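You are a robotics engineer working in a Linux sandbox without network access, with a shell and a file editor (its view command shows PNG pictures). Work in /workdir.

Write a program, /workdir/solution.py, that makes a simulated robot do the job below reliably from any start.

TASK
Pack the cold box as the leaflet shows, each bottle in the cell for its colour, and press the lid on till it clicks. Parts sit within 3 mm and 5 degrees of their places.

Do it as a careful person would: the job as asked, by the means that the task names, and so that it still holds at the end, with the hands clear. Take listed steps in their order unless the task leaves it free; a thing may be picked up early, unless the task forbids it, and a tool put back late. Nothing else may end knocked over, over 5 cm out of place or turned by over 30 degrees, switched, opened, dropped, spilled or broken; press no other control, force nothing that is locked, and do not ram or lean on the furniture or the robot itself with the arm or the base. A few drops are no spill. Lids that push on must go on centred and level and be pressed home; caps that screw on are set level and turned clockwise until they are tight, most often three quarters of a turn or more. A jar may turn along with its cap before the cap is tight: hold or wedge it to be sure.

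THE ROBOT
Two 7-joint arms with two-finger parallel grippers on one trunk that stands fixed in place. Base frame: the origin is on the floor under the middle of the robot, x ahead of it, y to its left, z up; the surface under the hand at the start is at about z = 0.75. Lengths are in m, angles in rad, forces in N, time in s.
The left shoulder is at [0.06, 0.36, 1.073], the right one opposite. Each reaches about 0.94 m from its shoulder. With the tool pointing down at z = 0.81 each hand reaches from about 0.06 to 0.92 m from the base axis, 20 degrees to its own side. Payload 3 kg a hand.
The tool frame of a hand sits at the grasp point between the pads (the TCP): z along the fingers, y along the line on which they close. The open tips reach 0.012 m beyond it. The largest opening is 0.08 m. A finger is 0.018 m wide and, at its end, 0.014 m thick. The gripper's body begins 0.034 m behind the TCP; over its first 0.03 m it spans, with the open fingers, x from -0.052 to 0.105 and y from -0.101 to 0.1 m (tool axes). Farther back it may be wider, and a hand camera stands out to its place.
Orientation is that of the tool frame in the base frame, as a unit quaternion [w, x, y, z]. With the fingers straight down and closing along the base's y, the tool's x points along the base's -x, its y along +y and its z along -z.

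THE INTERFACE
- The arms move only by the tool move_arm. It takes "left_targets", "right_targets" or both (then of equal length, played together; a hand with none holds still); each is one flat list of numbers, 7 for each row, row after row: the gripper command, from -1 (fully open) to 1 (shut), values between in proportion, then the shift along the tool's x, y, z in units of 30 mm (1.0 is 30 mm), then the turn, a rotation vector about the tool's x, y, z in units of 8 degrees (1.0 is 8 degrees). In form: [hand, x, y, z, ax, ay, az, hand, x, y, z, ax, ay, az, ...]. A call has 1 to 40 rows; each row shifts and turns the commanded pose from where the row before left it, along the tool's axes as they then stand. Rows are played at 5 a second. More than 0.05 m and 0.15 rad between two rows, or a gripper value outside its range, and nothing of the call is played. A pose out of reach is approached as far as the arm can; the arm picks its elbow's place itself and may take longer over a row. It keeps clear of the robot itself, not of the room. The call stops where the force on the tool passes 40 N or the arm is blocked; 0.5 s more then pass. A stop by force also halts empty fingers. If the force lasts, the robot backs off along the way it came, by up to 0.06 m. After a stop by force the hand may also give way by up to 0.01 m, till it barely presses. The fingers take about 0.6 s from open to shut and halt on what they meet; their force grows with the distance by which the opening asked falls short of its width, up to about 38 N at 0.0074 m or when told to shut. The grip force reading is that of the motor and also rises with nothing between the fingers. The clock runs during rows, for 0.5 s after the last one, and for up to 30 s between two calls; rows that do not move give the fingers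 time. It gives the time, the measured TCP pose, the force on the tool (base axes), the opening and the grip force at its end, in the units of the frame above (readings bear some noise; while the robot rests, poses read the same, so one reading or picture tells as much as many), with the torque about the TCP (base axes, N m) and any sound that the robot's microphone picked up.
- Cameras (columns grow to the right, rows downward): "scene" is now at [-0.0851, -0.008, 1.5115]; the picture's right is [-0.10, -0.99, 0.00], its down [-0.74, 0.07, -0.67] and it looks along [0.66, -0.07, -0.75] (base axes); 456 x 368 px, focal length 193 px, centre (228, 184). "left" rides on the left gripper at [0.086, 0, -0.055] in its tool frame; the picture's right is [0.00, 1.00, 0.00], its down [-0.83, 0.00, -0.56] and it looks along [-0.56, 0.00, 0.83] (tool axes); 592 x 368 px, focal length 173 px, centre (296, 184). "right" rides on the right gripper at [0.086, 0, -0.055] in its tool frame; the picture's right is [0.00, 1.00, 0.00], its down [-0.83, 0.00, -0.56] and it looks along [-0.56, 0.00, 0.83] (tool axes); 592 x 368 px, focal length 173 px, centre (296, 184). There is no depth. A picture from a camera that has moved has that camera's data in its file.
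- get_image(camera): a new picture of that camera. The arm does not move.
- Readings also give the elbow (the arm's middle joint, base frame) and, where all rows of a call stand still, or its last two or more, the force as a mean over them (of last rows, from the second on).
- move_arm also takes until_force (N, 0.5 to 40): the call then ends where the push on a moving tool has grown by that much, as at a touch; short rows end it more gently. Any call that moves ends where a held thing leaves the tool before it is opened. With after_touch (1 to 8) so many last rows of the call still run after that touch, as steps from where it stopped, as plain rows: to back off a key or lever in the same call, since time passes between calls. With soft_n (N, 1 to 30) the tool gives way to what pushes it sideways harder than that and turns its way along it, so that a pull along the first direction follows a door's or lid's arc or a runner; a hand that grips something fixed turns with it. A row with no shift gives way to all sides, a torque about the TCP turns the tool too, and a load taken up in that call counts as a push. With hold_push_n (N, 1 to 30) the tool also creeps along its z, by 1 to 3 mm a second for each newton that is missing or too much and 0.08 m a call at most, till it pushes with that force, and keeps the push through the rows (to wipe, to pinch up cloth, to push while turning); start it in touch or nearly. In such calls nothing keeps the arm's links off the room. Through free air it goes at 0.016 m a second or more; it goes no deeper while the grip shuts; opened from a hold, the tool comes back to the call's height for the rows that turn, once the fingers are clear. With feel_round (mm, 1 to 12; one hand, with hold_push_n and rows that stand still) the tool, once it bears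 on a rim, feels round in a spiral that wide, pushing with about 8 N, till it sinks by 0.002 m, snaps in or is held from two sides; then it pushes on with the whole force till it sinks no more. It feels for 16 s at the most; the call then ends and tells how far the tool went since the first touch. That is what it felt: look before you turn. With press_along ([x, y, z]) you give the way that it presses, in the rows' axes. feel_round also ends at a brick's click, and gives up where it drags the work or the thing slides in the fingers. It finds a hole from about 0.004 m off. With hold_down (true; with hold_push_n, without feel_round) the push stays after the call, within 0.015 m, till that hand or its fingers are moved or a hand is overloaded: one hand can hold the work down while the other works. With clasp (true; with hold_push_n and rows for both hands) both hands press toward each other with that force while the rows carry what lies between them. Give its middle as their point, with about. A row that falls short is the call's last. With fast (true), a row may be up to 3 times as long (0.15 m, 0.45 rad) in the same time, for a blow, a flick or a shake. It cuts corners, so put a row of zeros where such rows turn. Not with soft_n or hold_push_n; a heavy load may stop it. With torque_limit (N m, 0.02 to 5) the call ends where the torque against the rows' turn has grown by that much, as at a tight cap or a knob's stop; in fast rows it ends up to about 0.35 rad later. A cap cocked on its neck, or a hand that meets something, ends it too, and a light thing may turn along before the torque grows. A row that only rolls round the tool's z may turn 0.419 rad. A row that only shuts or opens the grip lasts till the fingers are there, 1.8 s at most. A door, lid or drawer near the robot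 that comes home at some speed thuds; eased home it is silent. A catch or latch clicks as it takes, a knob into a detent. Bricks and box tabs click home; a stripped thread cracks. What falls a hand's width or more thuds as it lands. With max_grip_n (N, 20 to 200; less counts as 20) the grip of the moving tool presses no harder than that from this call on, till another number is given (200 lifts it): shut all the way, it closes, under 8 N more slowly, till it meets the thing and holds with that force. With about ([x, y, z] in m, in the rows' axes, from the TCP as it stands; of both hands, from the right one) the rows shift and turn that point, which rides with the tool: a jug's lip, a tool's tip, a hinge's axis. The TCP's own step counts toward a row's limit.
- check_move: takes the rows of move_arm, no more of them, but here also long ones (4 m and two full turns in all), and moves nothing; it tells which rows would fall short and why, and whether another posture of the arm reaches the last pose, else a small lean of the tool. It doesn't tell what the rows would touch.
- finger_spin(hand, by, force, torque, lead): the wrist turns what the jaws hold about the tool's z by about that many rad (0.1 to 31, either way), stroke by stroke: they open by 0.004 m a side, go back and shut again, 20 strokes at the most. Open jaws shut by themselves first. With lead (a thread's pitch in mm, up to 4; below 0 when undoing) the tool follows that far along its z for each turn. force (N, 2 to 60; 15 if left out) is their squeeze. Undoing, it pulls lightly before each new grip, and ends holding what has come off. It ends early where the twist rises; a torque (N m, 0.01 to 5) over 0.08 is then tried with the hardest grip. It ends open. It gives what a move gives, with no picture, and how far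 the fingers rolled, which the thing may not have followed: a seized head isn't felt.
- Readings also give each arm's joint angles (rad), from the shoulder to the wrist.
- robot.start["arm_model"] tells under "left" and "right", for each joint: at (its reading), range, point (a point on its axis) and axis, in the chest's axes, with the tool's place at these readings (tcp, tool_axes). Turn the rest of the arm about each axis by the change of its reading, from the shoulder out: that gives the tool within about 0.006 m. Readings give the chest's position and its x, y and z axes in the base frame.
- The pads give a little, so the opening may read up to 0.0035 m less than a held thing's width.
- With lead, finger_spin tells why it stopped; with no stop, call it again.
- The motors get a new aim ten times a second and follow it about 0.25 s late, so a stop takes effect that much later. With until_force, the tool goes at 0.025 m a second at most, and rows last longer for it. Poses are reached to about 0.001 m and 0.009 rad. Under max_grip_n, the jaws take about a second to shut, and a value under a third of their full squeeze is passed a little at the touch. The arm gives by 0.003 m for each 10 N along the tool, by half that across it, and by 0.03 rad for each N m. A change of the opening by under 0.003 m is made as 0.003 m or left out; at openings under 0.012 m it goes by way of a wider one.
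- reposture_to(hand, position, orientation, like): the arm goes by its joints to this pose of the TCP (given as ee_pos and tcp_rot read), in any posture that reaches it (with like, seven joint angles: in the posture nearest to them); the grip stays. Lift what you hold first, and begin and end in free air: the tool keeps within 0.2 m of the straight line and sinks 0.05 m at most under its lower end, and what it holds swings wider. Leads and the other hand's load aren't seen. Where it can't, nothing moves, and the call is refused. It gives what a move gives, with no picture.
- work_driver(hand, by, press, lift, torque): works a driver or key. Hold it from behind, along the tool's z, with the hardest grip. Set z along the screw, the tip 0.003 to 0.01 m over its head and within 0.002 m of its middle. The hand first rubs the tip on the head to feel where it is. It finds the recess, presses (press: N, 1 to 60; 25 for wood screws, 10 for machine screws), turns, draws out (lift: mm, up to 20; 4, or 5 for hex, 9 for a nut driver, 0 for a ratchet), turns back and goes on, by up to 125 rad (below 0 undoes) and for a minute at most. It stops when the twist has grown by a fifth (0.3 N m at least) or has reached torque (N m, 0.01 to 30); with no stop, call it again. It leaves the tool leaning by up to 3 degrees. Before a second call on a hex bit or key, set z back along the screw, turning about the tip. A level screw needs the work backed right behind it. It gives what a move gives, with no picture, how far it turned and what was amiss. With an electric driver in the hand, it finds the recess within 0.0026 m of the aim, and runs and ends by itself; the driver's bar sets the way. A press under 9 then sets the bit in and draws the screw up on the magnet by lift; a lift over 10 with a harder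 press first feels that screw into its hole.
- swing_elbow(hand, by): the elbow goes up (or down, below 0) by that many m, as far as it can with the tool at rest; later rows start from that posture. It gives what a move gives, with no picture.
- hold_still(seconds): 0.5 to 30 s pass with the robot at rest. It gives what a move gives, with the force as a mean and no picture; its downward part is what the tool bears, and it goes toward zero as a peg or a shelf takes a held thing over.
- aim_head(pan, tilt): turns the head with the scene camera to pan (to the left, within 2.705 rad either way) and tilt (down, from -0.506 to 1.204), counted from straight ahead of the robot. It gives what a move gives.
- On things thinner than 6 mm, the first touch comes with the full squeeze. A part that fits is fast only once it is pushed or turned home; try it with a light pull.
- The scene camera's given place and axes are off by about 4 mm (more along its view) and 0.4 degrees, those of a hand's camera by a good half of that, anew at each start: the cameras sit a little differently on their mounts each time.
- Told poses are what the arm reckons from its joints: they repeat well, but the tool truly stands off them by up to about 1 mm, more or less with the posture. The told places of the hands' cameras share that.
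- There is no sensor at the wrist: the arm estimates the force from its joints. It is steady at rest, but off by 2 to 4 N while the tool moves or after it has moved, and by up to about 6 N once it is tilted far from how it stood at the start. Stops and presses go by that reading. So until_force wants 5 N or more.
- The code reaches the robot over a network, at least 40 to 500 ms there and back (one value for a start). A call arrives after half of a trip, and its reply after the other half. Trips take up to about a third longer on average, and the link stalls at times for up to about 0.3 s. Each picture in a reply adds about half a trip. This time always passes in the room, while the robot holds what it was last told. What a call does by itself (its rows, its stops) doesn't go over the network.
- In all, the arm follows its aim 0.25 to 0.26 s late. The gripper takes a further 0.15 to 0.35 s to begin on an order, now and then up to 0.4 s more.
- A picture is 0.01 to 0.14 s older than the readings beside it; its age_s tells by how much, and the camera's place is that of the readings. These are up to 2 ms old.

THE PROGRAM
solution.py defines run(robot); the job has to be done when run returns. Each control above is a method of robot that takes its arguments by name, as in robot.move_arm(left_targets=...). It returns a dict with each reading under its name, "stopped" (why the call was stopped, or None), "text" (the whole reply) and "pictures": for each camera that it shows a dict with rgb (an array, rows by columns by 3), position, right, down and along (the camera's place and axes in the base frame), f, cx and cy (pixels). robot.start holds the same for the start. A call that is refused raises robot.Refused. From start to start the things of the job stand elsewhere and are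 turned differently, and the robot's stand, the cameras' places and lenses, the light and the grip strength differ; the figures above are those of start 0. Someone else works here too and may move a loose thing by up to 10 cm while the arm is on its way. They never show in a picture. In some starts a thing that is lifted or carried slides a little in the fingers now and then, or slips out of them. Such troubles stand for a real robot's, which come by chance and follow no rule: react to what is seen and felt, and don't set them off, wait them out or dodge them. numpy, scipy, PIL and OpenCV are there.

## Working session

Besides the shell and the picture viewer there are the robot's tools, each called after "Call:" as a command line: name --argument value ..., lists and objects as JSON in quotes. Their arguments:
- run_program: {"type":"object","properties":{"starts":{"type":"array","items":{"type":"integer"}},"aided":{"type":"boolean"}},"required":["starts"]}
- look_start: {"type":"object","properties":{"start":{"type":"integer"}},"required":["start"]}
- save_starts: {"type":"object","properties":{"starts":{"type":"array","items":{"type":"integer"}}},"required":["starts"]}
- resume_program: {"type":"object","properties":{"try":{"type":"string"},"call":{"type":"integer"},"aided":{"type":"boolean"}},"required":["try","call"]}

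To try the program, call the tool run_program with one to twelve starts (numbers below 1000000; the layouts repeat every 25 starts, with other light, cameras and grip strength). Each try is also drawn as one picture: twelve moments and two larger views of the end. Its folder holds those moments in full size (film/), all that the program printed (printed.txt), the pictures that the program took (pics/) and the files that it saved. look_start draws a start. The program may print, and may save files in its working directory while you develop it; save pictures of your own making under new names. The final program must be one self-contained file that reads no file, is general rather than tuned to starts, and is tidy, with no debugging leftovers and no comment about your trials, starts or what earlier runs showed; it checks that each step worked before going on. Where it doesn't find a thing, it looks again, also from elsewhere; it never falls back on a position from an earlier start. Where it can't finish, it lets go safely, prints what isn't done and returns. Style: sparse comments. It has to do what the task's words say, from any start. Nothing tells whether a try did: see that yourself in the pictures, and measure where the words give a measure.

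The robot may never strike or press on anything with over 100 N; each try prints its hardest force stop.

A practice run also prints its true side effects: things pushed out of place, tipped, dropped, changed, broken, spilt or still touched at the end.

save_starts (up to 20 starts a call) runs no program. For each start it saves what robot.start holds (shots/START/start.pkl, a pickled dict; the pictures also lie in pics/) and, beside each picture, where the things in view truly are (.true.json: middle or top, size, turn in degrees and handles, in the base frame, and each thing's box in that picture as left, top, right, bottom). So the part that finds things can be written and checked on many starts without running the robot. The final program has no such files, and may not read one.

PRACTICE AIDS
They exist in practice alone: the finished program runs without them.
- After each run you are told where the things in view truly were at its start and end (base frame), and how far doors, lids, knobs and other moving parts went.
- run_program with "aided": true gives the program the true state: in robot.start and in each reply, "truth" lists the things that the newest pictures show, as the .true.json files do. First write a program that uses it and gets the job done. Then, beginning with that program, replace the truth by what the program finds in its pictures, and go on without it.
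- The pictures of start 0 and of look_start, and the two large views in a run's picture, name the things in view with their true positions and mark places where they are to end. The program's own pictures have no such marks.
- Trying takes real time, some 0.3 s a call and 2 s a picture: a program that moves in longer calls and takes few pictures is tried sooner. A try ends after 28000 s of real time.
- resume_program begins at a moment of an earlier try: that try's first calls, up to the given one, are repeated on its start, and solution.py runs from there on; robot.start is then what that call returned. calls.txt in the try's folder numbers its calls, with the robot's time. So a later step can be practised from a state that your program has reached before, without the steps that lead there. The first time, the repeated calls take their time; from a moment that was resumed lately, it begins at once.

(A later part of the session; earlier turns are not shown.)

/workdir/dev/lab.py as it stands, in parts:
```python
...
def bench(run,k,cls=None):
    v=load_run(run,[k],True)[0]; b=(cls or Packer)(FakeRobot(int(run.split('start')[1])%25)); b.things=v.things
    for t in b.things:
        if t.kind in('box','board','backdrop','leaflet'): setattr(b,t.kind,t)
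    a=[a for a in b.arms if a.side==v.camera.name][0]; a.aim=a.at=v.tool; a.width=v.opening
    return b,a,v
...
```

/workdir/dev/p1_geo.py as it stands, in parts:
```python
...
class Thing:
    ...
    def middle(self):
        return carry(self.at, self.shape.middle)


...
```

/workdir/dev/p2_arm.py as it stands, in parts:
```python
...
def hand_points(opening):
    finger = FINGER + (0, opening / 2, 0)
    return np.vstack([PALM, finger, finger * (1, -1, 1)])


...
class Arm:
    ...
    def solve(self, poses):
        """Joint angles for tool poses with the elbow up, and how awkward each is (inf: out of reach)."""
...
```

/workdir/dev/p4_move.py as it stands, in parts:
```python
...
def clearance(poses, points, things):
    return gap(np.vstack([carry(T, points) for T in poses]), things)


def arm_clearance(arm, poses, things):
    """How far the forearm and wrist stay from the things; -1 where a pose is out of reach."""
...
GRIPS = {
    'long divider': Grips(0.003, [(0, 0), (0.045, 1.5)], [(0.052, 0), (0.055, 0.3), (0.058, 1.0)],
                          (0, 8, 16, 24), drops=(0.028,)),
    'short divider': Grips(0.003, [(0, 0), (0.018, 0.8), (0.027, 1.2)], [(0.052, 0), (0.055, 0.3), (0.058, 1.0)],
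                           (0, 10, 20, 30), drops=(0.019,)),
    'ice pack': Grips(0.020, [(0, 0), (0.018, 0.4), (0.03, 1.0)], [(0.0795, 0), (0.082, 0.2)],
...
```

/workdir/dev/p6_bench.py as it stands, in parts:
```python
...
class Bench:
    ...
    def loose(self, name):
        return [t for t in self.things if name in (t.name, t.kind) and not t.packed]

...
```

```bash
cd /workdir/dev; cat p6_bench.py p7_hand.py p8_job.py
```

```text
# ---------------------------------------------------------------- the workplace

# Places on the board to look at: x, y, distance, heading and slant.
BOTTLE_SIGHTS = [(0.2, -0.06, 0.3, 1.1, 0.3), (0.3, 0, 0.38, 1.57, 0.6), (0.42, -0.05, 0.3, 2.4, 0.35),
                 (0.3, 0.07, 0.28, 1.57, 0.1)]
FURTHER_SIGHTS = [[(0.5, 0, 0.3, 1.57, 0.2), (0.35, -0.15, 0.28, 2.6, 0.1), (0.1, -0.1, 0.3, 2.6, 0.3)],
                  [(-0.1, -0.1, 0.32, 1.57, 0.3), (-0.3, -0.05, 0.32, 2.6, 0.4), (-0.25, 0, 0.35, 1.57, 0.6)]]
LID_SIGHTS = [[(-0.31, -0.06, 0.3, 1.7, 0.45), (-0.31, -0.06, 0.28, 2.8, 0.45)],
              [(-0.25, -0.06, 0.4, 2.2, 0.7), (-0.25, -0.06, 0.4, 1.4, 0.4)],
              [(0.3, -0.05, 0.4, 1.57, 0.4), (0.2, -0.05, 0.4, 2.4, 0.4)]]


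class Bench:
    """What the robot knows of the things in front of it, and how it moves and looks among them."""

    def __init__(self, robot):
        self.robot = robot
        self.arms = [Arm(robot, side) for side in ('left', 'right')]
        self.head = Camera('scene')
        self.things = []
        self.box = self.board = self.backdrop = self.leaflet = None

    def others(self, *left_out):
        return [t for t in self.things if t not in left_out]

    def place_of(self, x, y, z=0.0, yaw=0.0):
        return self.board.at @ flat(x, y, z, yaw)

    def nearest_arm(self, point):
        return min(self.arms, key=lambda arm: abs(np.linalg.norm((point - arm.shoulder)[:2]) - 0.5))

    def route(self, arm, goal):
        points = hand_points(arm.width)
        if arm.load:
            points = np.vstack([points, carry(arm.hold, arm.load.shape.hull)])
        return find_route(arm, arm.aim, goal, points, self.others(arm.load))

    def follow(self, arm, stops):
        """Travels along a route, with the other arm out of the way."""
        for other in self.arms:
            if other is not arm and not other.parked:
                self.park(other)
        arm.parked = False
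        stopped = arm.move(*stops)
        if stopped or arm.short_of(stops[-1]):
            if stopped in (None, 'out of reach', 'fell short'):
                arm.shunned.append(stops[-1])
            raise Trouble(f'the {arm.side} hand did not get through ({stopped or "out of reach"})')

    def travel(self, arm, goal):
        stops = self.route(arm, goal)
        if stops is None:
            arm.shunned.append(goal)
            raise Trouble(f'no free way for the {arm.side} hand')
        self.follow(arm, stops)

    def park(self, arm):
        for way, out in ((PARKED, 0.38), (PARKED + 0.15, 0.42), (PARKED, 0.44), (PARKED, 0.38)):
            way *= arm.sign
            home = pose(arm.shoulder + (out * np.cos(way), out * np.sin(way), 0), tool_axes(way))
            stops = self.route(arm, home)
            if stops and not arm.move(*stops):
                arm.parked = True
                return
            arm.move(shifted(arm.aim, 0.03 * unit(home[:3, 3] - arm.aim[:3, 3]) + 0.02 * UP), until_force=10)
        raise Trouble(f'the {arm.side} hand does not get out of the way')

    def snap(self, arm):
        view = View(self.robot.get_image(camera=arm.side)['pictures'][arm.side], arm.camera, arm.opening)
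        dev_keep(view)  #DEV
        return view

    def look(self, arm, point, distance, heading, slant):
        """A list with a view of the point, or an empty one where the arm has no way to look there."""
        points, tried = hand_points(arm.width), 0
        for T in viewpoints(arm, point, distance, heading, slant):
            if clearance([T], points, self.things) > 0.035 and arm_clearance(arm, [T], self.things) > 0.035:
                stops, tried = self.route(arm, T), tried + 1
                if stops:
                    self.follow(arm, stops)
                    return [self.snap(arm)]
                if tried > 6:
                    break
        return []

    def look_round(self, arm, sights):
        """Views of places on the board, each given as x, y, distance, heading and slant."""
        return [view for x, y, distance, heading, slant in sights for view in
                self.look(arm, self.place_of(x, y, 0.04)[:3, 3], distance, yaw_of(self.board.at) + heading, slant)]

    def start_views(self):
        pictures = self.robot.start['pictures']
        return [View(pictures['scene'], self.head)] + [View(pictures[a.side], a.camera, a.opening) for a in self.arms]

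    def locate_board(self):
        views = self.start_views()
        for pan in (0.0, 0.5, -0.5, 1.0, None):
            (score, guess), *_ = find_board(views, TABLE)
            fit = Fit(SHAPES['box'], guess, (0.012, 0.012, 0.001, 0, 0, 0.025), views)
            dev('board', score, fit.match)  #DEV
            if score > 1.2:
                self.box, self.board, self.backdrop = (Thing(k, fit.at) for k in ('box', 'board', 'backdrop'))
                self.things = [self.box, self.board, self.backdrop]
                return
            if pan is not None:
                for arm in self.arms:
                    if not arm.parked:
                        self.park(arm)
                self.robot.aim_head(pan=pan, tilt=0.75)
                views.append(View(self.robot.get_image(camera='scene')['pictures']['scene'], self.head))
        raise Trouble('the box is not in sight')

    def get_ready(self, arm):
        """Calibrates the arm's camera on the box, unless that is done. Returns the views that it took."""
        views = []
        middle = self.box.middle()
        for sights in (((-0.8, 0.24, 0.5), (0, 0.34, 0.5), (0.8, 0.24, 0.5)), ((0.4, 0.3, 0.3), (-0.4, 0.3, 0.7))):
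            if arm.camera.known:
                break
            for aside, distance, slant in sights:
                views += self.look(arm, middle, distance, arm.bearing(middle) + aside, slant)
            if len(views) > 1:
                fit = calibrate(self.box, views, self.others(self.box))
                arm.camera.known = fit.match > 0.6
                if arm.camera.known:
                    self.box.at = fit.at
        if not arm.camera.known:
            raise Trouble(f'the {arm.side} camera does not make out the box')
        return views

    def survey(self):
        """Finds everything, and returns the leaflet's cells for the bottles."""
        self.locate_board()
        unseen = Thing('leaflet', self.place_of(0.35, 0.18))
        self.things.append(unseen)
        arm = self.nearest_arm(self.place_of(0.3, 0)[:3, 3])
        views = self.get_ready(arm)
        self.board.at = self.backdrop.at = self.box.at
        self.things += [Thing(kind, self.place_of(x, y, 0, yaw)) for kind, x, y, yaw in HOLDERS]
        views += self.look_round(arm, BOTTLE_SIGHTS)
        self.things.remove(unseen)
        cells = self.study_leaflet(arm, views)
        self.seek_bottles([colour for *_, colour in cells], views)
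        self.seek_lid()
        return cells

    def study_leaflet(self, arm, views):
        for distance, aside in ((0.2, 0), (0.17, 0.3), (0.25, -0.3)):
            fit = find_leaflet(self.board, views, self.others(self.leaflet))
            self.leaflet = self.leaflet or Thing('leaflet', fit.at)
            self.leaflet.at, self.things = fit.at, self.others(self.leaflet) + [self.leaflet]
            steps = carry(fit.at @ SLANT, (0, -0.02, 0))
            for view in self.look(arm, steps, distance, yaw_of(fit.at) + np.pi / 2 + aside, 0.85):
                views.append(view)
                self.leaflet.at = Fit(self.leaflet.shape, fit.at, (0.004, 0.004, 0.003, 0.02, 0.003, 0.02), views[-4:],
                                      self.others(self.leaflet)).at
                cells = read_leaflet(self.leaflet, view)
                if cells:
                    return cells
        raise Trouble('the leaflet cannot be read')

    def loose(self, name):
        return [t for t in self.things if name in (t.name, t.kind) and not t.packed]

    def seek_bottles(self, wanted, views=()):
        """Adds bottles of the wanted colours to the things, looking from more places while one is missing."""
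        wanted, views = list(wanted), list(views)
        for sights in ([] if views else BOTTLE_SIGHTS, *FURTHER_SIGHTS):
            if sights:
                arm = self.nearest_arm(self.place_of(*sights[0][:2])[:3, 3])
                views += self.get_ready(arm) + self.look_round(arm, sights)
            for bottle in find_bottles(self.board, views, self.things, wanted):
                self.things.append(bottle)
                wanted.remove(bottle.colour)
            if not wanted:
                return
        raise Trouble(f'a {wanted[0]} bottle is not in sight')

    def seek_lid(self):
        for sights in LID_SIGHTS:
            arm = self.nearest_arm(self.place_of(*sights[0][:2])[:3, 3])
            self.get_ready(arm)
            fit = find_lid(self.board, self.look_round(arm, sights), self.things)
            if fit and fit.match > 0.6:
                dev('lid', fit.match, carry(inv(self.board.at), fit.at[:3, 3]) * 1e3, np.degrees(yaw_of(inv(self.board.at) @ fit.at)))  #DEV
                self.things.append(Thing('lid', fit.at))
                return
        raise Trouble('the lid is not in sight')


# ---------------------------------------------------------------- handling

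class Fitting:
    """How a part goes in: the heights over its place where it gets tight, how far to sway it there,
    and the height under which it can't fall over any more."""

    def __init__(self, spots, sway, guided):
        self.spots, self.sway, self.guided = spots, np.array(sway), guided


FITTINGS = {'long divider': Fitting((0.044,), (0.0013, 0.001), 0.037),
            'short divider': Fitting((0.068, 0.055, 0.028), (0.0013, 0.0007), 0.023),
            'ice pack': Fitting((0.067, 0.043), (0.0012, 0.0012), 0.02),
            'logger': Fitting((0.044,), (0.0012, 0.0012), 0.02),
            'bottle': Fitting((0.066,), (0.0012, 0.0012), 0.015),
            'lid': Fitting((0.018, 0.010), (0.002, 0.002), 0.0065)}
HOVER = 0.055
CLICK_FORCE = 35


def descent(T, depth, step):
    return [raised(T, -d) for d in np.linspace(0, depth, int(np.ceil(depth / step)) + 1)[1:]]


def threading(start, end, spots, sway):
    """Legs of offsets from a part's place that lead it down from start to end, swaying at the tight spots."""
    def straight(high, low, step):
        return [(0, 0, h) for h in np.linspace(high, low, int(np.ceil(max(0, high - low) / step)) + 1)[1:]]

    legs = []
    for spot in (s for s in spots if start > s > end):
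        depths = np.linspace(-0.0008, 0.005, 31)
        sizes = np.interp(depths, (0, 0.0012, 0.004, 0.005), (0, 1, 1, 0))[:, None]
        waves = sizes * sway * np.sin(2 * np.pi * np.arange(len(depths))[:, None] / (13, 7.5))
        legs += [straight(start, spot + 0.001, 0.003), list(np.c_[waves, spot - depths])]
        start = spot - depths[-1]
    slow = min(start, end + 0.008)
    return legs + [straight(start, slow, 0.004) + straight(slow, end, 0.0016)]


def clearly_better(fit, than):
    return fit.merit > than.merit + 0.08 * than.count + 3


class Handler(Bench):
    """Picks things up, carries them and puts them down."""

    def side_view(self, arm, thing, slant):
        headings = yaw_of(thing.at) + np.array([0.5, -0.5]) * np.pi
        heading = headings[np.cos(headings - arm.bearing(thing.middle())).argmax()]
        return self.look(arm, thing.middle(), 0.17 if 'divider' in thing.kind else 0.22, heading, slant)

    def refit(self, thing, views):
        """Measures a resting thing anew; it has to be about where it was thought to be."""
        others = self.others(thing)
        if thing.kind == 'bottle':
            fit, far = (fit_bottle(thing.at, self.board, views, others, spread) for spread in (0.002, 0.008))
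        elif thing.kind == 'lid':
            fit, far = (Fit(thing.shape, thing.at, (s, s, 0.001, 0.01, 0.01, 7 * s), views, others) for s in (0.003, 0.012))
        else:
            fit = far = Fit(thing.shape, thing.at, (0.002, 0.0015, 0.0007, 0.02, 0.01, 0.012), views, others)
        dev('refit', thing.name, np.array(fit.matches) * 100, fit.count, fit.moved * 1e3, fit.merit, far.merit, shows_colour(views[-1], thing, fit.at, others))  #DEV
        fit = far if clearly_better(far, fit) else fit
        if fit.matches[-1] < 0.45 or shows_colour(views[-1], thing, fit.at, others) < 0.4:
            raise Trouble(f'the {thing.name} is not where it was')
        thing.at = fit.at

    def pick(self, plan):
        arm, thing, grips = plan.arm, plan.thing, GRIPS[plan.thing.kind]
        self.get_ready(arm)
        arm.width = grips.width + 2 * grips.gape
        views = self.side_view(arm, thing, 0.7) if 'divider' in thing.kind or thing.kind == 'lid' else []
        for _ in range(2):
            before = plan.grasp()
            self.travel(arm, raised(before, HOVER))
            self.refit(thing, views + [self.snap(arm)])
            plan.face(before)
            grasp = plan.grasp()
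            if np.linalg.norm(grasp[:3, 3] - before[:3, 3]) < 0.01:
                break
        if clearance([grasp], hand_points(arm.width), self.things) < 0:
            raise Trouble(f'no room for the fingers at the {thing.name}')
        arm.move(raised(grasp, HOVER - 0.008))
        stopped = arm.play(descent(arm.aim, HOVER - 0.008, 0.005), until_force=8)
        if stopped:
            arm.move(raised(arm.at, HOVER))
            raise Trouble(f'the fingers did not get down to the {thing.name} ({stopped})')
        thing.at = thing.at @ plan.spin
        arm.jaws(0)
        local = inv(thing.at) @ arm.at
        arm.hold = plan.hold = inv(pose(local[:3, 3] * (1, 0, 1), tool_axes(0, np.arctan2(local[0, 2], -local[2, 2]))))
        dev('shut', arm.opening * 1e3, arm.reply[arm.side + '_finger_force'], local[:3, 3] * 1e3)  #DEV
        if not grips.holds(arm.opening):
            arm.jaws(grips.width + 2 * grips.gape)
            arm.move(raised(arm.at, HOVER))
            raise Trouble(f'the fingers missed the {thing.name}')
        arm.load, plan.origin = thing, thing.at
        stopped = arm.play([raised(arm.aim, h) for h in (0.005, 0.015, 0.03, 0.05)])
        if stopped:
            raise Trouble(f'the {thing.name} did not come up ({stopped})')

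    def gauge(self, plan):
        """Measures how the load sits in the fingers. Returns the view."""
        arm, thing = plan.arm, plan.thing
        for _ in range(4):
            if thing.kind == 'lid' and arm.opening < GRIPS['lid'].width - 0.002:
                arm.rest()
        if not GRIPS[thing.kind].holds(arm.opening):
            raise Trouble(f'the {thing.name} has left the fingers')
        view = self.snap(arm)
        along = 0 if 'divider' in thing.kind else 1
        fit, far = (Fit(thing.shape, view.tool @ plan.hold, (s * along, 0.0007, s * along, 0.005, pitch * along, 0.005),
                        [view], self.others(thing), jitter=0, pivot=inv(plan.hold)[:3, 3])
                    for s, pitch in ((0.0005, 0.008), (0.003, 0.06)))
        dev('gauge', fit.match, fit.count, fit.moved * 1e3, fit.merit, 'far', far.merit, far.moved * 1e3, arm.opening * 1e3)  #DEV
        if clearly_better(far, fit):
            fit, plan.hold = far, inv(view.tool) @ far.at
        thing.at, arm.hold = fit.at, inv(view.tool) @ fit.at
        return view

    def refit_box(self, views):
        fit = Fit(self.box.shape, self.box.at, (0.0015, 0.0015, 0.001, 0.003, 0.003, 0.005), views, self.others(self.box), 0)
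        if fit.match > 0.5 and fit.count > 80:
            self.box.at = fit.at

    def let_go(self, arm, at):
        thing = arm.load
        arm.jaws(max(0.012, GRIPS[thing.kind].width + 2 * LET_GO))
        arm.load, thing.at = None, at
        arm.play([raised(arm.aim, h) for h in (0.006, 0.015, 0.03, HOVER)])

    def set_down(self, plan, place):
        """Stands the load on the board or the table."""
        arm = plan.arm
        self.travel(arm, raised(place, 0.04) @ inv(arm.hold))
        self.gauge(plan)
        arm.move(raised(place, 0.016) @ inv(arm.hold))
        arm.play(descent(arm.aim, 0.026, 0.002), until_force=6)
        height = (inv(place) @ arm.at @ arm.hold)[2, 3]
        dev('set', height * 1e3, arm.force)  #DEV
        if height > 0.01:
            arm.move(raised(arm.aim, 0.04))
            raise Trouble(f'something is in the way of the {plan.thing.name}')
        self.let_go(arm, place)

    def insert(self, plan, cell):
        """Puts the load into its cell, given in the box frame."""
        arm, thing, fitting = plan.arm, plan.thing, FITTINGS[plan.thing.kind]
        is_lid, aside = thing.kind == 'lid', 0.0

        def tool(x, y, height):
            return self.box.at @ cell @ pose((x + aside, y, height)) @ inv(arm.hold)

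        def measure():
            view = self.gauge(plan)
            if not is_lid:
                self.refit_box([view])

        def offset():
            return inv(self.box.at @ cell) @ arm.at @ arm.hold

        top, end = fitting.spots[0] + 0.006, plan.drop or -0.002
        spots = () if thing.kind == 'bottle' else fitting.spots
        self.travel(arm, tool(0, 0, top + 0.008))
        measure()
        for attempt, wider in enumerate((1, -1.3, 1.8, -2.4, 3, -1)):
            arm.move(tool(0, 0, top))
            measure()
            dev_tru(self, thing, cell)  #DEV
            arm.move(tool(0, 0, top))
            for leg in threading(top, end, spots, (np.sign(wider) if is_lid else wider) * fitting.sway):
                if arm.play([tool(*step) for step in leg], until_force=6):
                    break
            if not GRIPS[thing.kind].holds(arm.opening):
                raise Trouble(f'the {thing.name} has left the fingers')
            height = offset()[2, 3]
            dev('down', offset()[:3, 3] * 1e3, arm.force, arm.reply['stopped'] is not None)  #DEV
            if is_lid:
                self.gauge(plan)
                slope = offset()[2, 0]
                dev('slope', slope * 1e3, offset()[:3, 3] * 1e3); dev_tru(self, thing, cell)  #DEV
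                if height < fitting.guided and abs(slope) < 0.012 and self.press_home(arm):
                    break
                aside += 0.002 * np.clip(slope / 0.012, -1, 1)
            elif height < (fitting.guided if attempt > 1 or 'divider' in thing.kind else plan.drop + 0.004):
                break
            else:
                self.snap(arm); dev_tru(self, thing, cell)  #DEV
                spots = (height + 0.001, *(s for s in fitting.spots if s < height - 0.005))
                top = height + 0.006
        else:
            arm.move(tool(0, 0, fitting.spots[0] + 0.02))
            raise Trouble(f'the {thing.name} does not go in')
        self.let_go(arm, self.box.at @ cell)

    def press_home(self, arm):
        """Presses down firmly, and tells whether it clicked."""
        arm.heard = ''
        arm.play(descent(arm.aim, 0.03, 0.001), until_force=CLICK_FORCE)
        dev('press', arm.force, arm.heard)  #DEV
        return 'snap' in arm.heard or 'click' in arm.heard

    def inspect(self, plan):
        """How far the highest end of a part that was put in stands over its place."""
        arm, thing = plan.arm, plan.thing
        views = [self.snap(arm)]
        if 'divider' in thing.kind or thing.kind == 'lid':
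            views += self.side_view(arm, thing, 0.5 if 'divider' in thing.kind else 1.0)
        fit = Fit(thing.shape, thing.at, (0.001, 0.001, 0.008, 0.02, 0.04, 0.01), views, self.others(thing))
        dev('check', thing.name, fit.match, fit.count, fit.moved * 1e3, fit.doubt * 1e3, shows_colour(views[0], thing, fit.at, self.others(thing))); dev_tru(self, thing, inv(self.box.at) @ thing.at)  #DEV
        if fit.match < 0.4:
            raise Trouble(f'the {thing.name} is not seen in its place')
        ends = np.array([(s * thing.shape.hull[:, 0].max(), 0, 0) for s in (1, -1)])
        return (carry(inv(thing.at) @ fit.at, ends)[:, 2] - 2 * np.hypot(fit.doubt[2], ends[0, 0] * fit.doubt[4])).max(), fit.at

    def push_down(self, plan, force):
        """Presses on a part in its place with shut fingertips."""
        arm, thing = plan.arm, plan.thing
        tips = pose((plan.style[0, 3], 0.006, thing.shape.height + 0.012), plan.style[:3, :3])
        arm.width = 0
        self.travel(arm, raised(thing.at @ tips, 0.04))
        arm.play(descent(arm.aim, 0.044 + 0.0004 * force, 0.0015), until_force=force)
        arm.move(raised(arm.at, 0.04))


# ---------------------------------------------------------------- the job

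STEPS = ([('long divider', flat(0, 0, FLOOR))]
         + [('short divider', flat(side * SLOT_X, 0, FLOOR, np.pi / 2)) for side in (-1, 1)]
         + [('ice pack', flat(side * POCKET_X, 0, FLOOR, np.pi / 2)) for side in (-1, 1)]
         + [('logger', flat(*HOLE, FLOOR))])


class Packer(Handler):
    """Takes the leaflet's steps in turn, and tries again where one goes wrong."""

    def easiest(self, things, targets, limit=np.inf):
        plan = None
        for thing in things if targets else []:
            plan = plan_carry(thing, targets, self.arms, self.things, plan.cost if plan else limit) or plan
        return plan

    def free_places(self, thing):
        """Places on the board where a bottle or the lid may be stood, the near and roomy ones first."""
        yaws = [0] if thing.kind == 'bottle' else np.arange(12) * np.pi / 12
        around = [t for t in self.others(thing) if t is not self.board]
        places = []
        for (x, y), yaw in itertools.product(patch(-0.35, 0.35, -0.16, 0.05, 0.035), yaws):
            T = self.place_of(x, y, 0, yaw)
            points = carry(T, thing.shape.hull)
            room = min(gap(points, around), 4 * gap(points[points[:, 2] < T[2, 3] + 0.001] + 0.012 * UP, [self.board]) - 0.005)
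            if room > 0.012:
                places.append((np.linalg.norm(T[:3, 3] - thing.at[:3, 3]) - 20 * min(room, 0.035), T))
        return [T for _, T in sorted(places, key=lambda p: p[0])]

    def stopover(self, things, target):
        """A plan that brings one of the things to a free place from which it can go on to the target."""
        plans = []
        for thing in things:
            stops, others = [], self.others(thing)
            for T in self.free_places(thing):
                crowded = any(np.linalg.norm(untwist(inv(S) @ T) * (1, 1, 1, 0, 0, 0.15)) < 0.07 for S, _ in stops)
                if not crowded and len(stops) < (10 if thing.kind == 'bottle' else 40):
                    there = Thing(thing.kind, T)
                    onward = plan_carry(there, [(target, 0)], self.arms, others + [there])
                    stops.append((T, onward.cost if onward else np.inf))
            plans.append(self.easiest([thing], [stop for stop in stops if stop[1] < np.inf]))
        return min(filter(None, plans), key=lambda p: p.cost, default=None)

    def bring_within_reach(self, name, target):
        """Rearranges things until there is a good grip that takes such a part to the target; returns that plan."""
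        for _ in range(5):
            things = self.loose(name)
            plan = self.easiest(things, [(target, 0)])
            if things[0].kind not in ('bottle', 'lid') or plan and (plan.cost < 2.5 or plan.thing.restood):
                break
            move = self.stopover([t for t in things if not t.restood or not plan], target)
            if plan and not (move and move.cost < plan.cost + 1.5):
                break
            if move is None and name == 'lid':
                self.draw_nearer(things[0])
                continue
            move = move or self.clear_neighbour(things)
            if move is None:
                break
            dev_plan('STAGE', move, self)  #DEV
            self.pick(move)
            self.set_down(move, move.target)
            move.thing.restood = True
        if plan is None:
            raise Trouble(f'no grip on the {name}')
        return plan

    def clear_neighbour(self, things):
        """A plan that takes a bottle away from beside one of the things."""
        def distance(bottle):
            return min(np.linalg.norm(bottle.middle() - thing.middle()) for thing in things)

        for bottle in sorted((b for b in self.loose('bottle') if b not in things and distance(b) < 0.13), key=distance):
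            places = [T for T in self.free_places(bottle) if distance(Thing('bottle', T)) > 0.13]
            plan = self.easiest([bottle], [(T, 0) for T in places[:24:3]])
            if plan:
                return plan
        return None

    def draw_nearer(self, lid):
        """Slides a lid that lies out of reach toward the robot, with the fingertips on its top."""
        raise Trouble('the lid is out of reach')

    def pack(self, name, cell):
        plan = self.bring_within_reach(name, self.box.at @ cell)
        cell = inv(self.box.at) @ plan.target
        dev_plan('PLAN', plan, self)  #DEV
        if name == 'lid':
            self.get_ready(plan.arm)
            self.refit_box(self.side_view(plan.arm, self.box, 0.7))
        self.pick(plan)
        self.insert(plan, cell)
        for force in (CLICK_FORCE if name == 'lid' else 8, None):
            proud, seen_at = self.inspect(plan)
            if proud < (0.002 if 'divider' in name or name == 'lid' else 0.006):
                plan.thing.packed = True
                return
            if force:
                self.push_down(plan, force)
        plan.thing.at = seen_at
        raise Trouble(f'the {name} stands {1000 * proud:.0f} mm too high')

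    def recover(self, name):
        for arm in self.arms:
            if arm.load:
                self.snap(arm); dev_tru(self, arm.load, np.eye(4))  #DEV
                raise Trouble('still holding')
        if name == 'lid':
            self.things = self.others(*self.loose('lid'))
            self.seek_lid()
        elif 'bottle' in name:
            bottles = self.loose('bottle')
            self.things = self.others(*bottles)
            self.seek_bottles([b.colour for b in bottles])

    def work(self):
        cells = self.survey()
        self.to_do = STEPS + [(f'{colour} bottle', flat(column * CELL_X, row * CELL_Y, FLOOR))
                              for column, row, colour in cells] + [('lid', flat(0, 0, SHOULDER))]
        while self.to_do:
            name, cell = self.to_do[0]
            for tries_left in range(4, -1, -1):
                try:
                    self.pack(name, cell)
                    break
                except Trouble as trouble:
                    dev('TROUBLE', trouble)  #DEV
                    if not tries_left:
                        raise
                    print(f'Trying again: {trouble}.')
                    self.recover(name)
            self.to_do = self.to_do[1:]


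def run(robot):
    packer = Packer(robot)
    robot.bench = packer  #DEV
    try:
        packer.work()
        print('The box is packed and shut.')
    except (Trouble, robot.Refused) as trouble:
        print(f'Not done: {trouble}.')
        dev('FAILED', trouble)  #DEV
    for arm in packer.arms:
        if not arm.parked:
            packer.park(arm)
```

```bash
cd /workdir/dev; cat devhead.py lab.py t1.py t5.py t9.py lg.sh mv.py
```

```text
# ---- development only
import pickle as _pk, time as _tm
_kept = []
_robot = []
def _fmt(v):
    if isinstance(v, (float, np.floating)): return '%.3g' % v
    if isinstance(v, np.ndarray): return '[' + ' '.join('%.1f' % x if abs(x) < 1000 else '%.0f' % x for x in v.ravel()) + ']'
    return str(v)
def dev(*a):
    t = max([getattr(r, 'clock', 0) for r in _robot] + [0])
    with open('log.txt', 'a') as f: f.write('%5.1f #%d v%d ' % (t, _robot[0].n if _robot else 0, len(_kept) - 1) + ' '.join(_fmt(v) for v in a) + '\n')
def dev_keep(view):
    r = _robot[0].last_pic
    p = r['pictures'][view.camera.name]
    _pk.dump(dict(picture=p, name=view.camera.name, opening=view.opening, truth=r.get('truth'), mount=view.camera.mount, gains=view.camera.gains,
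                  things=[(t.kind, t.at, t.colour, t.packed) for t in _robot[0].bench.things] if _robot[0].bench else []), open('v%03d.pkl' % len(_kept), 'wb'))
    _kept.append(1)
class Rec:
    def __init__(s, r): s.r = r; s.start = r.start; s.Refused = r.Refused; s.clock = 0; s.n = 0; s.bench = None; s.keys = set(); _robot.append(s)
    def __getattr__(s, k):
        f = getattr(s.r, k)
        def g(**kw):
            out = f(**kw); s.n += 1
            s.clock = out.get('clock', s.clock)
            if k == 'get_image': s.last_pic = out
            if out.get('stopped') and 'as much as was asked' not in out['stopped']: dev('STOP', out['stopped'][:200])
            for key in out:
                if key not in s.start and key not in s.keys and 'stopped in' not in key and 'mean force' not in key: s.keys.add(key); dev('KEY', key, str(out[key])[:200])
                if 'sound' in key or 'heard' in key: dev('SOUND', key, out[key])
            return out
        return g
def restore(b, run, k):
    import glob
    d = glob.glob('/workdir/runs/' + run)[0]
    for j in range(k + 1):
        p = _pk.load(open(d + '/v%03d.pkl' % j, 'rb'))
        for a in b.arms:
            if a.side == p['name']: a.camera.mount, a.camera.gains, a.camera.known = p['mount'], p['gains'], True
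    b.things = []
    for kind, at, c, packed in p['things']:
        t = Thing(kind, at, c); t.packed = packed; b.things.append(t)
        if kind in ('box', 'board', 'backdrop', 'leaflet'): setattr(b, kind, t)
    for a in b.arms:
        a.parked = a.side != p['name']
        if not a.parked: a.width = p['opening']
def tru(b, name, frame=None):
    T = _robot[0].last_pic.get('truth') or []
    T = T['things'] if isinstance(T, dict) else T
    for t in T:
        if name in t['name']: dev('TRUTH', t['name'], carry(inv(b.box.at if frame is None else frame), t['centre']) * 1e3, t['size'], t['yaw'], t['tilt'], t['foot_top_z'])
def dev_off(arm, goal, off):
    d = goal[:3, 3] - arm.shoulder; r = unit(d * (1, 1, 0)); F = np.array([r, np.cross(UP, r), UP]) @ goal[:3, :3]
    with open('off.txt', 'a') as f: f.write('%s %d %d %.3f %.3f ' % (arm.side[0], _robot[0].n, arm.samples, np.hypot(*d[:2]), goal[2, 3]) + ' '.join('%.2f' % (v * 1e3) for v in np.r_[F @ off[:3], F @ off[3:]]) + '\n')
def dev_tru(b, thing, cell):
    T = _robot[0].last_pic.get('truth') or []
    T = T['things'] if isinstance(T, dict) else T
    box = [t for t in T if t['name'] == 'cold box']
    B = flat(*box[0]['centre'][:2], 0.759, np.radians(box[0]['yaw'])) if box else b.box.at
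    c = [(carry(inv(B @ cell), t['centre']) - (0, 0, t['size'][2] / 2), t) for t in T if thing.kind.split()[0] in t['name'] and t['name'] != 'cold box']
    if c:
        p, t = min(c, key=lambda o: np.linalg.norm(o[0][:2]))
        dev('   true', p * 1e3, 'tilt', t['tilt'], 'span %.0f' % ((t['foot_top_z'][1] - t['foot_top_z'][0] - t['size'][2]) * 1e3), 'boxerr', untwist(inv(B) @ b.box.at) * 1e3)
def dev_plan(tag, plan, b):
    dev(tag, plan.thing.name, plan.arm.side, plan.style[:3, 3] * 1e3, 'lean', np.degrees(np.arctan2(plan.style[0, 2], -plan.style[2, 2])), 'drop', plan.drop, 'cost', plan.cost, 'from', carry(inv(b.board.at), plan.thing.at[:3, 3]) * 1e3, 'tilt', np.degrees(tilt_of(plan.thing.at)), 'to', carry(inv(b.board.at), plan.target[:3, 3]) * 1e3)
_run = run
def run(robot):
    import traceback
    try:
        _run(Rec(robot))
    except Exception:
        dev('CRASH', traceback.format_exc()[-700:])
"""dev: load the parts into one namespace"""
import glob,pickle,json,sys,time
for f in sorted(glob.glob('/workdir/dev/p[0-9]_*.py')): exec(compile(open(f).read(),f,'exec'))
from meas import tile
def truth(i):
    t={}
    for c in ['scene','right','left']:
        for x in json.load(open(f'/workdir/shots/{i%25}/pics/000_{c}.true.json'))['things']: t[(x['name'],tuple(x['centre']))]=x
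    return list(t.values())
def true_box(i):
    T=truth(i); b=[x for x in T if x['name']=='cold box']
    if b: return flat(*b[0]['centre'][:2],.759,np.radians(b[0]['yaw']))
    b=[x for x in T if x['name']=='long divider'][0]; return flat(*b['centre'][:2],.759,np.radians(b['yaw']))@pose((.03,.124,0))
def overlay(view,things,others=(),s=3,crop=True):
    im=cv2.resize(np.clip(view.rgb[...,::-1],0,255).astype(np.uint8),None,fx=s,fy=s,interpolation=cv2.INTER_CUBIC); allp=[]
    for t in things:
        _,px,_=visible_edges(view,view.eye,t.shape,t.at,[o for o in others if o is not t and o.kind!='backdrop']); allp.append(px)
        for a in px: cv2.circle(im,(int(a[0]*s),int(a[1]*s)),1,(0,0,255) if t.colour not in('pink','orange') else (255,255,0),-1)
    allp=np.vstack(allp) if allp else []
    if crop and len(allp):
        lo=np.maximum((allp.min(0)-12)*s,0).astype(int); hi=((allp.max(0)+12)*s).astype(int); im=im[lo[1]:hi[1],lo[0]:hi[0]]
    return im[::-1,::-1] if view.opening is not None else im

class FakeRobot:
    def __init__(s,i): s.start=pickle.load(open(f'/workdir/shots/{i}/start.pkl','rb'))
def true_things(i,T=None,B=None):
    B=true_box(i) if B is None else B; out=[Thing('box',B),Thing('board',B),Thing('backdrop',B)]
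    for x in (T or truth(i)):
        n=x['name']; c=np.array(x['centre']); y=np.radians(x.get('yaw',0)); t=np.radians(x.get('tilt',0))
        if 'bottle' in n:
            R=np.eye(3)
            if t>.1:
                d=yaw_of(B)+np.pi/2
                R=turn([0,0,d])@turn([0,t,0])
            out.append(Thing('bottle',pose(c-R[:,2]*.046,R),n.split()[0]))
        elif 'lid' in n: out.append(Thing('lid',flat(c[0],c[1],c[2]-.036,y)))
        elif 'leaflet' in n: out.append(Thing('leaflet',flat(c[0],c[1],.75,yaw_of(B))))
    for n,x,y,yaw in HOLDERS: out.append(Thing(n,B@flat(x,y,0,yaw)))
    return out

np.set_printoptions(suppress=True,linewidth=200)
def dev(*a):
    if VERB: print('   ',*[('%.3g'%v if isinstance(v,(float,np.floating)) else v.round(1) if isinstance(v,np.ndarray) else v) for v in a])
VERB=True
def load_run(run,ks=None,calibrated=False):
    d=glob.glob('/workdir/runs/'+run)[0]; cams={n:Camera(n) for n in('left','right','scene')}; V=[]
    for f in ([d+'/v%03d.pkl'%k for k in ks] if ks is not None else sorted(glob.glob(d+'/v*.pkl'))):
        p=pickle.load(open(f,'rb')); v=View(p['picture'],cams[p['name']],p['opening']); v.truth=p['truth']; V.append(v)
        v.things=[]
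        for k,at,c,pk in p['things']: t=Thing(k,at,c); t.packed=pk; v.things.append(t)
        if calibrated: v.camera.mount=p['mount']; v.camera.gains=p['gains']; v.camera.known=True
    return V
def bench(run,k,cls=None):
    v=load_run(run,[k],True)[0]; b=(cls or Packer)(FakeRobot(int(run.split('start')[1])%25)); b.things=v.things
    for t in b.things:
        if t.kind in('box','board','backdrop','leaflet'): setattr(b,t.kind,t)
    a=[a for a in b.arms if a.side==v.camera.name][0]; a.aim=a.at=v.tool; a.width=v.opening
    return b,a,v
def dev_plan(tag,p,b):
    print(tag,p.thing.name,p.arm.side,(p.style[:3,3]*1e3).round(),'lean %.0f cost %.1f'%(np.degrees(np.arctan2(p.style[0,2],-p.style[2,2])),p.cost),(carry(inv(b.board.at),p.target[:3,3])*1e3).round())
from lab import *
import lab
def dev_plan(tag,p,b):
    lean=np.degrees(np.arctan2(p.style[0,2],-p.style[2,2]))
    out.append('%s%s%s:%s x%d l%.0f c%.1f'%(tag,p.thing.name[:5],'*%d'%np.degrees(tilt_of(p.thing.at)) if tilt_of(p.thing.at)>.1 else '',p.arm.side[0],p.style[0,3]*1e3,lean,p.cost)+(str((carry(inv(b.board.at),p.target[:3,3])[:2]*1e3).round()) if tag else ''))
lab.dev_plan=dev_plan
class Sim(Packer):
    def pick(s,p): pass
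    def set_down(s,p,T): p.thing.at=T
for i in map(int,sys.argv[1:]):
    b=Sim(FakeRobot(i)); b.things=W=true_things(i); b.box,b.board,b.backdrop=W[:3]; B=W[0].at; t0=time.time(); out=[]
    jobs=STEPS+[(c+' bottle',flat(x*CELL_X,y*CELL_Y,FLOOR)) for y,row in((1,('pink','yellow','green')),(-1,('yellow','green','pink'))) for x,c in zip((-1,0,1),row)]+[('lid',flat(0,0,SHOULDER))]
    for n,T in jobs:
        try:
            p=b.bring_within_reach(n,B@T); t=p.thing
            if p.cost>1.2 or t.restood: dev_plan('',p,b)
        except Trouble as e: out.append(str(e).upper()); t=b.loose(n)[0]
        t.at=B@T; t.packed=True
    print(i,'%.0fs'%(time.time()-t0),' | '.join(out))
from lab import *
run=sys.argv[1]; kind=sys.argv[2]; ims=[]
for k in map(int,sys.argv[3:]):
    v=load_run(run,[k],True)[0]
    ts=[t for t in v.things if t.kind in kind.split(',')]
    im=overlay(v,ts,v.things,s=2,crop=False).copy(); cv2.putText(im,str(k),(10,30),0,1,(0,255,0),2); ims.append(im[:, 150:-150])
while len(ims)%2: ims.append(ims[0]*0)
cv2.imwrite('/workdir/v/a.png',np.vstack([np.hstack(ims[i:i+2]) for i in range(0,len(ims),2)]))
from lab import *
import lab; lab.VERB=False
class Sim(Packer):
    def pick(s,p):
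        a=p.arm; a.hold=inv(p.style); pts=np.vstack([hand_points(.03),carry(a.hold,p.thing.shape.hull)]); t=time.time()
        r=find_route(a,raised(p.grasp(),.05),raised(p.target,.04)@p.style,pts,s.others(p.thing)); print('  route',r and len(r),'%.1fs'%(time.time()-t), a.solve([p.grasp(),p.target@p.style])[0].round(1).tolist())
    def set_down(s,p,T): p.thing.at=T
for run,k,n,c in (('015_start39',57,'yellow bottle',(-1,-1)),('015_start33',46,'yellow bottle',(0,1)),('015_start29',55,'green bottle',(0,-1))):
    b,a,v=bench(run,k+ (2 if k==57 else 0),Sim); t0=time.time()
    if not b.loose(n): b,a,v=bench(run,k-3,Sim)
    try: dev_plan('PLAN',b.bring_within_reach(n,b.box.at@flat(c[0]*CELL_X,c[1]*CELL_Y,FLOOR)),b)
    except Trouble as e: print(e)
    print('%.0fs'%(time.time()-t0))
#!/bin/bash
# lg.sh RUN PATTERN [FROM]
for d in /workdir/runs/$1; do echo "== $(basename $d)"; sed -n "/${3:-PLAN}/,\$p" $d/log.txt | grep -E "$2" | cut -c1-${W:-150}; done
import sys,pickle,cv2,numpy as np,glob
run,s,cols=sys.argv[1],float(sys.argv[2]),int(sys.argv[3])
d=glob.glob('/workdir/runs/'+run)[0]
fs=[d+'/v%03d.pkl'%int(k) for k in sys.argv[4:]] or sorted(glob.glob(d+'/v*.pkl'))
ims=[]
for f in fs:
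    i=np.ascontiguousarray(pickle.load(open(f,'rb'))['picture']['rgb'][::-1,::-1,::-1]); i=cv2.resize(i,None,fx=s,fy=s,interpolation=cv2.INTER_CUBIC if s>1 else cv2.INTER_AREA)
    cv2.putText(i,f[-7:-4],(3,14),0,.5,(0,0,255),1); ims.append(i)
while len(ims)%cols: ims.append(ims[0]*0)
cv2.imwrite('/workdir/v/a.png',np.vstack([np.hstack(ims[i:i+cols]) for i in range(0,len(ims),cols)]))
```

```bash
cd /workdir; ls runs | tail -20; ls runs/015_start39 | head; cd dev; W=200 ./lg.sh '015_start39' '.' 'board' | tail -40
```

```text
008_start11
009_start10
009_start11
009_start12
010_start12
011_start12
012_start12
013_start10
013_start11
013_start12
013_start14
013_start3
013_start7
014_start14
015_start25
015_start29
015_start31
015_start33
015_start34
015_start39
calls.txt
film
film.png
log.txt
off.txt
pics
printed.txt
solution.py
v000.pkl
v001.pkl
346.7 #167 v45    true [2.6 -0.7 69.0] tilt 0 span 0 boxerr [-0.1 -0.3 -0.7 -0.9 -1.5 -1.1]
353.1 #169 v45 down [0.3 0.1 2.4] [1.6 2.1 1.3] True
356.3 #172 v46 check pink bottle 0.741 108 [1.2 -0.6 3.1 -6.2 12.3 0.4] [0.4 0.3 0.5 4.6 7.7 9.9] 1
356.3 #172 v46    true [3.6 0.3 -0.0] tilt 0 span -0 boxerr [-0.1 -0.3 -0.7 -0.9 -1.5 -1.1]
356.3 #172 v46 PLAN yellow bottle right [0.0 0.0 86.5] lean 0 drop 0 cost 0.0475 from [178.6 47.8 0.1] tilt 0.236 to [-0.9 24.4 15.4]
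360.0 #174 v47 refit yellow bottle [85.5] 107 [0.0 -0.3 0.6 -5.7 12.1 0.0] 54.8 54.7 1
365.5 #177 v47 shut 29 36.8 [0.4 -0.0 87.9]
371.4 #180 v48 gauge 0.75 107 [-0.3 0.1 1.0 0.1 16.1 0.1] 37.5 far 42.9 [-0.3 0.2 1.1 -3.4 27.5 0.0] 29
372.6 #182 v49 gauge 0.754 105 [-0.3 0.1 1.0 1.1 16.0 -0.0] 36.8 far 40.8 [-0.2 0.2 1.2 -5.6 30.4 -0.1] 29
372.6 #182 v49    true [1.4 -1.0 71.0] tilt 1 span -0 boxerr [0.1 0.5 -0.4 1.8 -0.0 -1.6]
379.2 #184 v49 down [0.5 -0.7 1.4] [1.0 1.9 1.2] True
382.4 #187 v50 check yellow bottle 0.81 86 [1.0 -1.6 1.7 15.3 -18.4 0.0] [0.5 0.3 0.6 4.5 9.7 10.0] 1
382.4 #187 v50    true [2.1 -2.2 -0.0] tilt 0 span -0 boxerr [0.1 0.5 -0.4 1.8 -0.0 -1.6]
382.4 #187 v50 PLAN green bottle right [0.0 0.0 86.5] lean 0 drop 0 cost 0.000352 from [185.3 -39.3 0.4] tilt 0.576 to [50.3 25.2 15.8]
385.3 #189 v51 refit green bottle [76.8] 108 [1.2 -0.8 0.7 -4.9 -5.6 0.0] 43.4 42.8 1
391.4 #192 v51 shut 28.8 37 [0.2 -0.1 87.7]
395.8 #195 v52 gauge 0.739 104 [0.0 0.0 1.0 6.3 8.4 0.1] 37.8 far 45.9 [-0.1 0.1 1.3 3.3 21.8 -0.1] 28.8
397.0 #197 v53 gauge 0.751 104 [0.1 -0.0 1.0 8.1 6.1 0.0] 38.7 far 44.6 [-0.6 0.2 1.5 -2.1 20.8 -0.0] 28.8
397.0 #197 v53    true [1.5 -1.0 72.0] tilt 1 span 1 boxerr [-0.1 0.7 -0.2 3.2 1.9 -2.1]
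403.1 #199 v53 down [0.2 -0.5 1.8] [1.4 1.5 1.4] True
406.1 #202 v54 check green bottle 0.776 93 [0.8 -0.9 1.2 20.2 -3.1 0.0] [0.4 0.3 0.6 3.9 8.7 10.0] 1
406.1 #202 v54    true [2.2 -2.2 -0.0] tilt 0 span -0 boxerr [-0.1 0.7 -0.2 3.2 1.9 -2.1]
406.1 #202 v54 TROUBLE no grip on the yellow bottle
418.2 #210 v58 bottle pink 0.829 0.876 [318.8 -55.4 45.9] 0.473
418.2 #210 v58 bottle green 0.773 0.85 [379.9 48.6 45.8] 0.157
418.2 #210 v58 bottle yellow 0.573 0.894 [464.0 -80.0 12.0] 90.7
418.2 #210 v58 TROUBLE no grip on the yellow bottle
430.0 #218 v62 bottle pink 0.826 0.888 [318.7 -55.3 46.0] 0.223
430.0 #218 v62 bottle green 0.776 0.854 [379.9 48.4 45.9] 0.604
430.0 #218 v62 bottle yellow 0.579 0.893 [464.0 -79.9 12.2] 90.6
430.0 #218 v62 TROUBLE no grip on the yellow bottle
441.8 #226 v66 bottle pink 0.834 0.88 [318.8 -55.5 45.9] 0.333
441.8 #226 v66 bottle green 0.775 0.867 [380.1 48.6 45.7] 0.208
441.8 #226 v66 bottle yellow 0.568 0.905 [464.1 -80.1 12.4] 90.6
441.8 #226 v66 TROUBLE no grip on the yellow bottle
454.3 #234 v70 bottle pink 0.833 0.877 [318.8 -55.3 46.0] 0.384
454.3 #234 v70 bottle green 0.774 0.857 [379.9 48.6 45.8] 0.34
454.3 #234 v70 bottle yellow 0.5 0.903 [464.0 -79.9 12.4] 91.1
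454.3 #234 v70 TROUBLE no grip on the yellow bottle
454.3 #234 v70 FAILED no grip on the yellow bottle
```

View /workdir/start0/pics/000_scene.png

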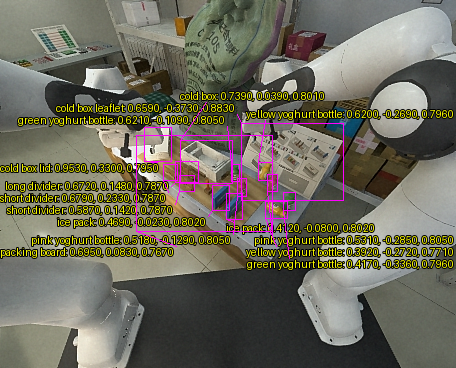

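```bash
cd /workdir/dev; cat > t10.py <<'E'
from lab import *
import lab; lab.VERB=False
b,a,v=bench('015_start39',59)
t=b.loose('yellow bottle')[0]
print(t.at.round(3), 'axis heading',np.degrees(np.arctan2(t.at[1,2],t.at[0,2])))
for o in b.loose('bottle'): print(o.name,o.middle().round(3))
g=GRIPS['bottle']; styles=np.array([s for s,_ in g.styles]); spins=np.array(g.spins)
wide=hand_points(g.width+2*g.gape)
picks=(t.at@spins)[None]@styles[:,None]
for arm in b.arms:
  for i,s in enumerate(styles):
    lean=np.degrees(np.arctan2(s[0,2],-s[2,2]))
    up=picks[i][:,2,2]<0.05
    if not up.any(): continue
    q,c=arm.solve(picks[i]); c[~up]=np.inf
    r=np.array([clearance([T],wide,b.things) for T in picks[i]])
    ok=np.isfinite(c)
    print(arm.side,'%.0f'%lean,'reach',ok.sum(),'clear',(r>0.002).sum(),[(k,round(c[k],1),round(r[k]*1e3),round(arm_clearance(arm,[picks[i][k]],b.things)*1e3)) for k in np.flatnonzero(r>0.001)])
E
python t10.py; python t5.py 015_start39 bottle 57 58
```

```text
Traceback (most recent call last):
  File "/workdir/dev/t10.py", line 4, in <module>
    t=b.loose('yellow bottle')[0]
      ~~~~~~~~~~~~~~~~~~~~~~~~^^^
IndexError: list index out of range
```

```bash
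cd /workdir/dev; sed -i "s/b,a,v=bench('015_start39',59)/b,a,v=bench('015_start39',54)/" t10.py; python t10.py
```

```text
[[ 0.007  0.697 -0.717  0.422]
 [ 0.007 -0.717 -0.697 -0.306]
 [-1.     0.    -0.01   0.771]
 [ 0.     0.     0.     1.   ]] axis heading -135.8343507234981
pink bottle [ 0.51  -0.253  0.805]
green bottle [ 0.757 -0.121  0.821]
green bottle [ 0.539 -0.37   0.805]
yellow bottle [ 0.389 -0.339  0.771]
left 0 reach 0 clear 0 []
left 12 reach 0 clear 0 []
left -12 reach 0 clear 0 []
left 24 reach 0 clear 1 [(np.int64(0), np.float64(inf), 8, -1000)]
left -24 reach 0 clear 0 []
left 36 reach 0 clear 1 [(np.int64(0), np.float64(inf), 6, -1000)]
left -36 reach 0 clear 0 []
left 45 reach 4 clear 1 [(np.int64(0), np.float64(inf), 6, -1000)]
left -45 reach 3 clear 0 []
left 54 reach 5 clear 1 [(np.int64(0), np.float64(inf), 6, -1000)]
left -54 reach 2 clear 0 []
left 63 reach 6 clear 1 [(np.int64(0), np.float64(inf), 6, -1000)]
left -63 reach 1 clear 1 [(np.int64(12), np.float64(inf), 4, -1000)]
left 72 reach 6 clear 1 [(np.int64(0), np.float64(inf), 7, -1000)]
left -72 reach 0 clear 1 [(np.int64(12), np.float64(inf), 7, -1000)]
left 81 reach 6 clear 1 [(np.int64(0), np.float64(inf), 7, -1000)]
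left -81 reach 0 clear 1 [(np.int64(12), np.float64(inf), 7, -1000)]
left 90 reach 7 clear 1 [(np.int64(0), np.float64(0.3), 9, -44)]
left -90 reach 1 clear 1 [(np.int64(12), np.float64(0.8), 9, -45)]
right 0 reach 13 clear 0 []
right 12 reach 7 clear 0 []
right -12 reach 7 clear 0 []
right 24 reach 7 clear 1 [(np.int64(0), np.float64(0.8), 8, 24)]
right -24 reach 7 clear 0 []
right 36 reach 3 clear 1 [(np.int64(0), np.float64(1.0), 6, 49)]
right -36 reach 8 clear 0 []
right 45 reach 3 clear 1 [(np.int64(0), np.float64(1.0), 6, 50)]
right -45 reach 8 clear 0 []
right 54 reach 2 clear 1 [(np.int64(0), np.float64(1.0), 6, 50)]
right -54 reach 8 clear 0 []
right 63 reach 1 clear 1 [(np.int64(0), np.float64(1.0), 6, 50)]
right -63 reach 7 clear 1 [(np.int64(12), np.float64(1.2), 4, 50)]
right 72 reach 1 clear 1 [(np.int64(0), np.float64(1.3), 7, 50)]
right -72 reach 11 clear 1 [(np.int64(12), np.float64(1.5), 7, 50)]
right 81 reach 0 clear 1 [(np.int64(0), np.float64(inf), 7, -1000)]
right -81 reach 11 clear 1 [(np.int64(12), np.float64(inf), 7, -1000)]
right 90 reach 8 clear 1 [(np.int64(0), np.float64(inf), 9, -1000)]
right -90 reach 12 clear 1 [(np.int64(12), np.float64(inf), 9, -1000)]
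```

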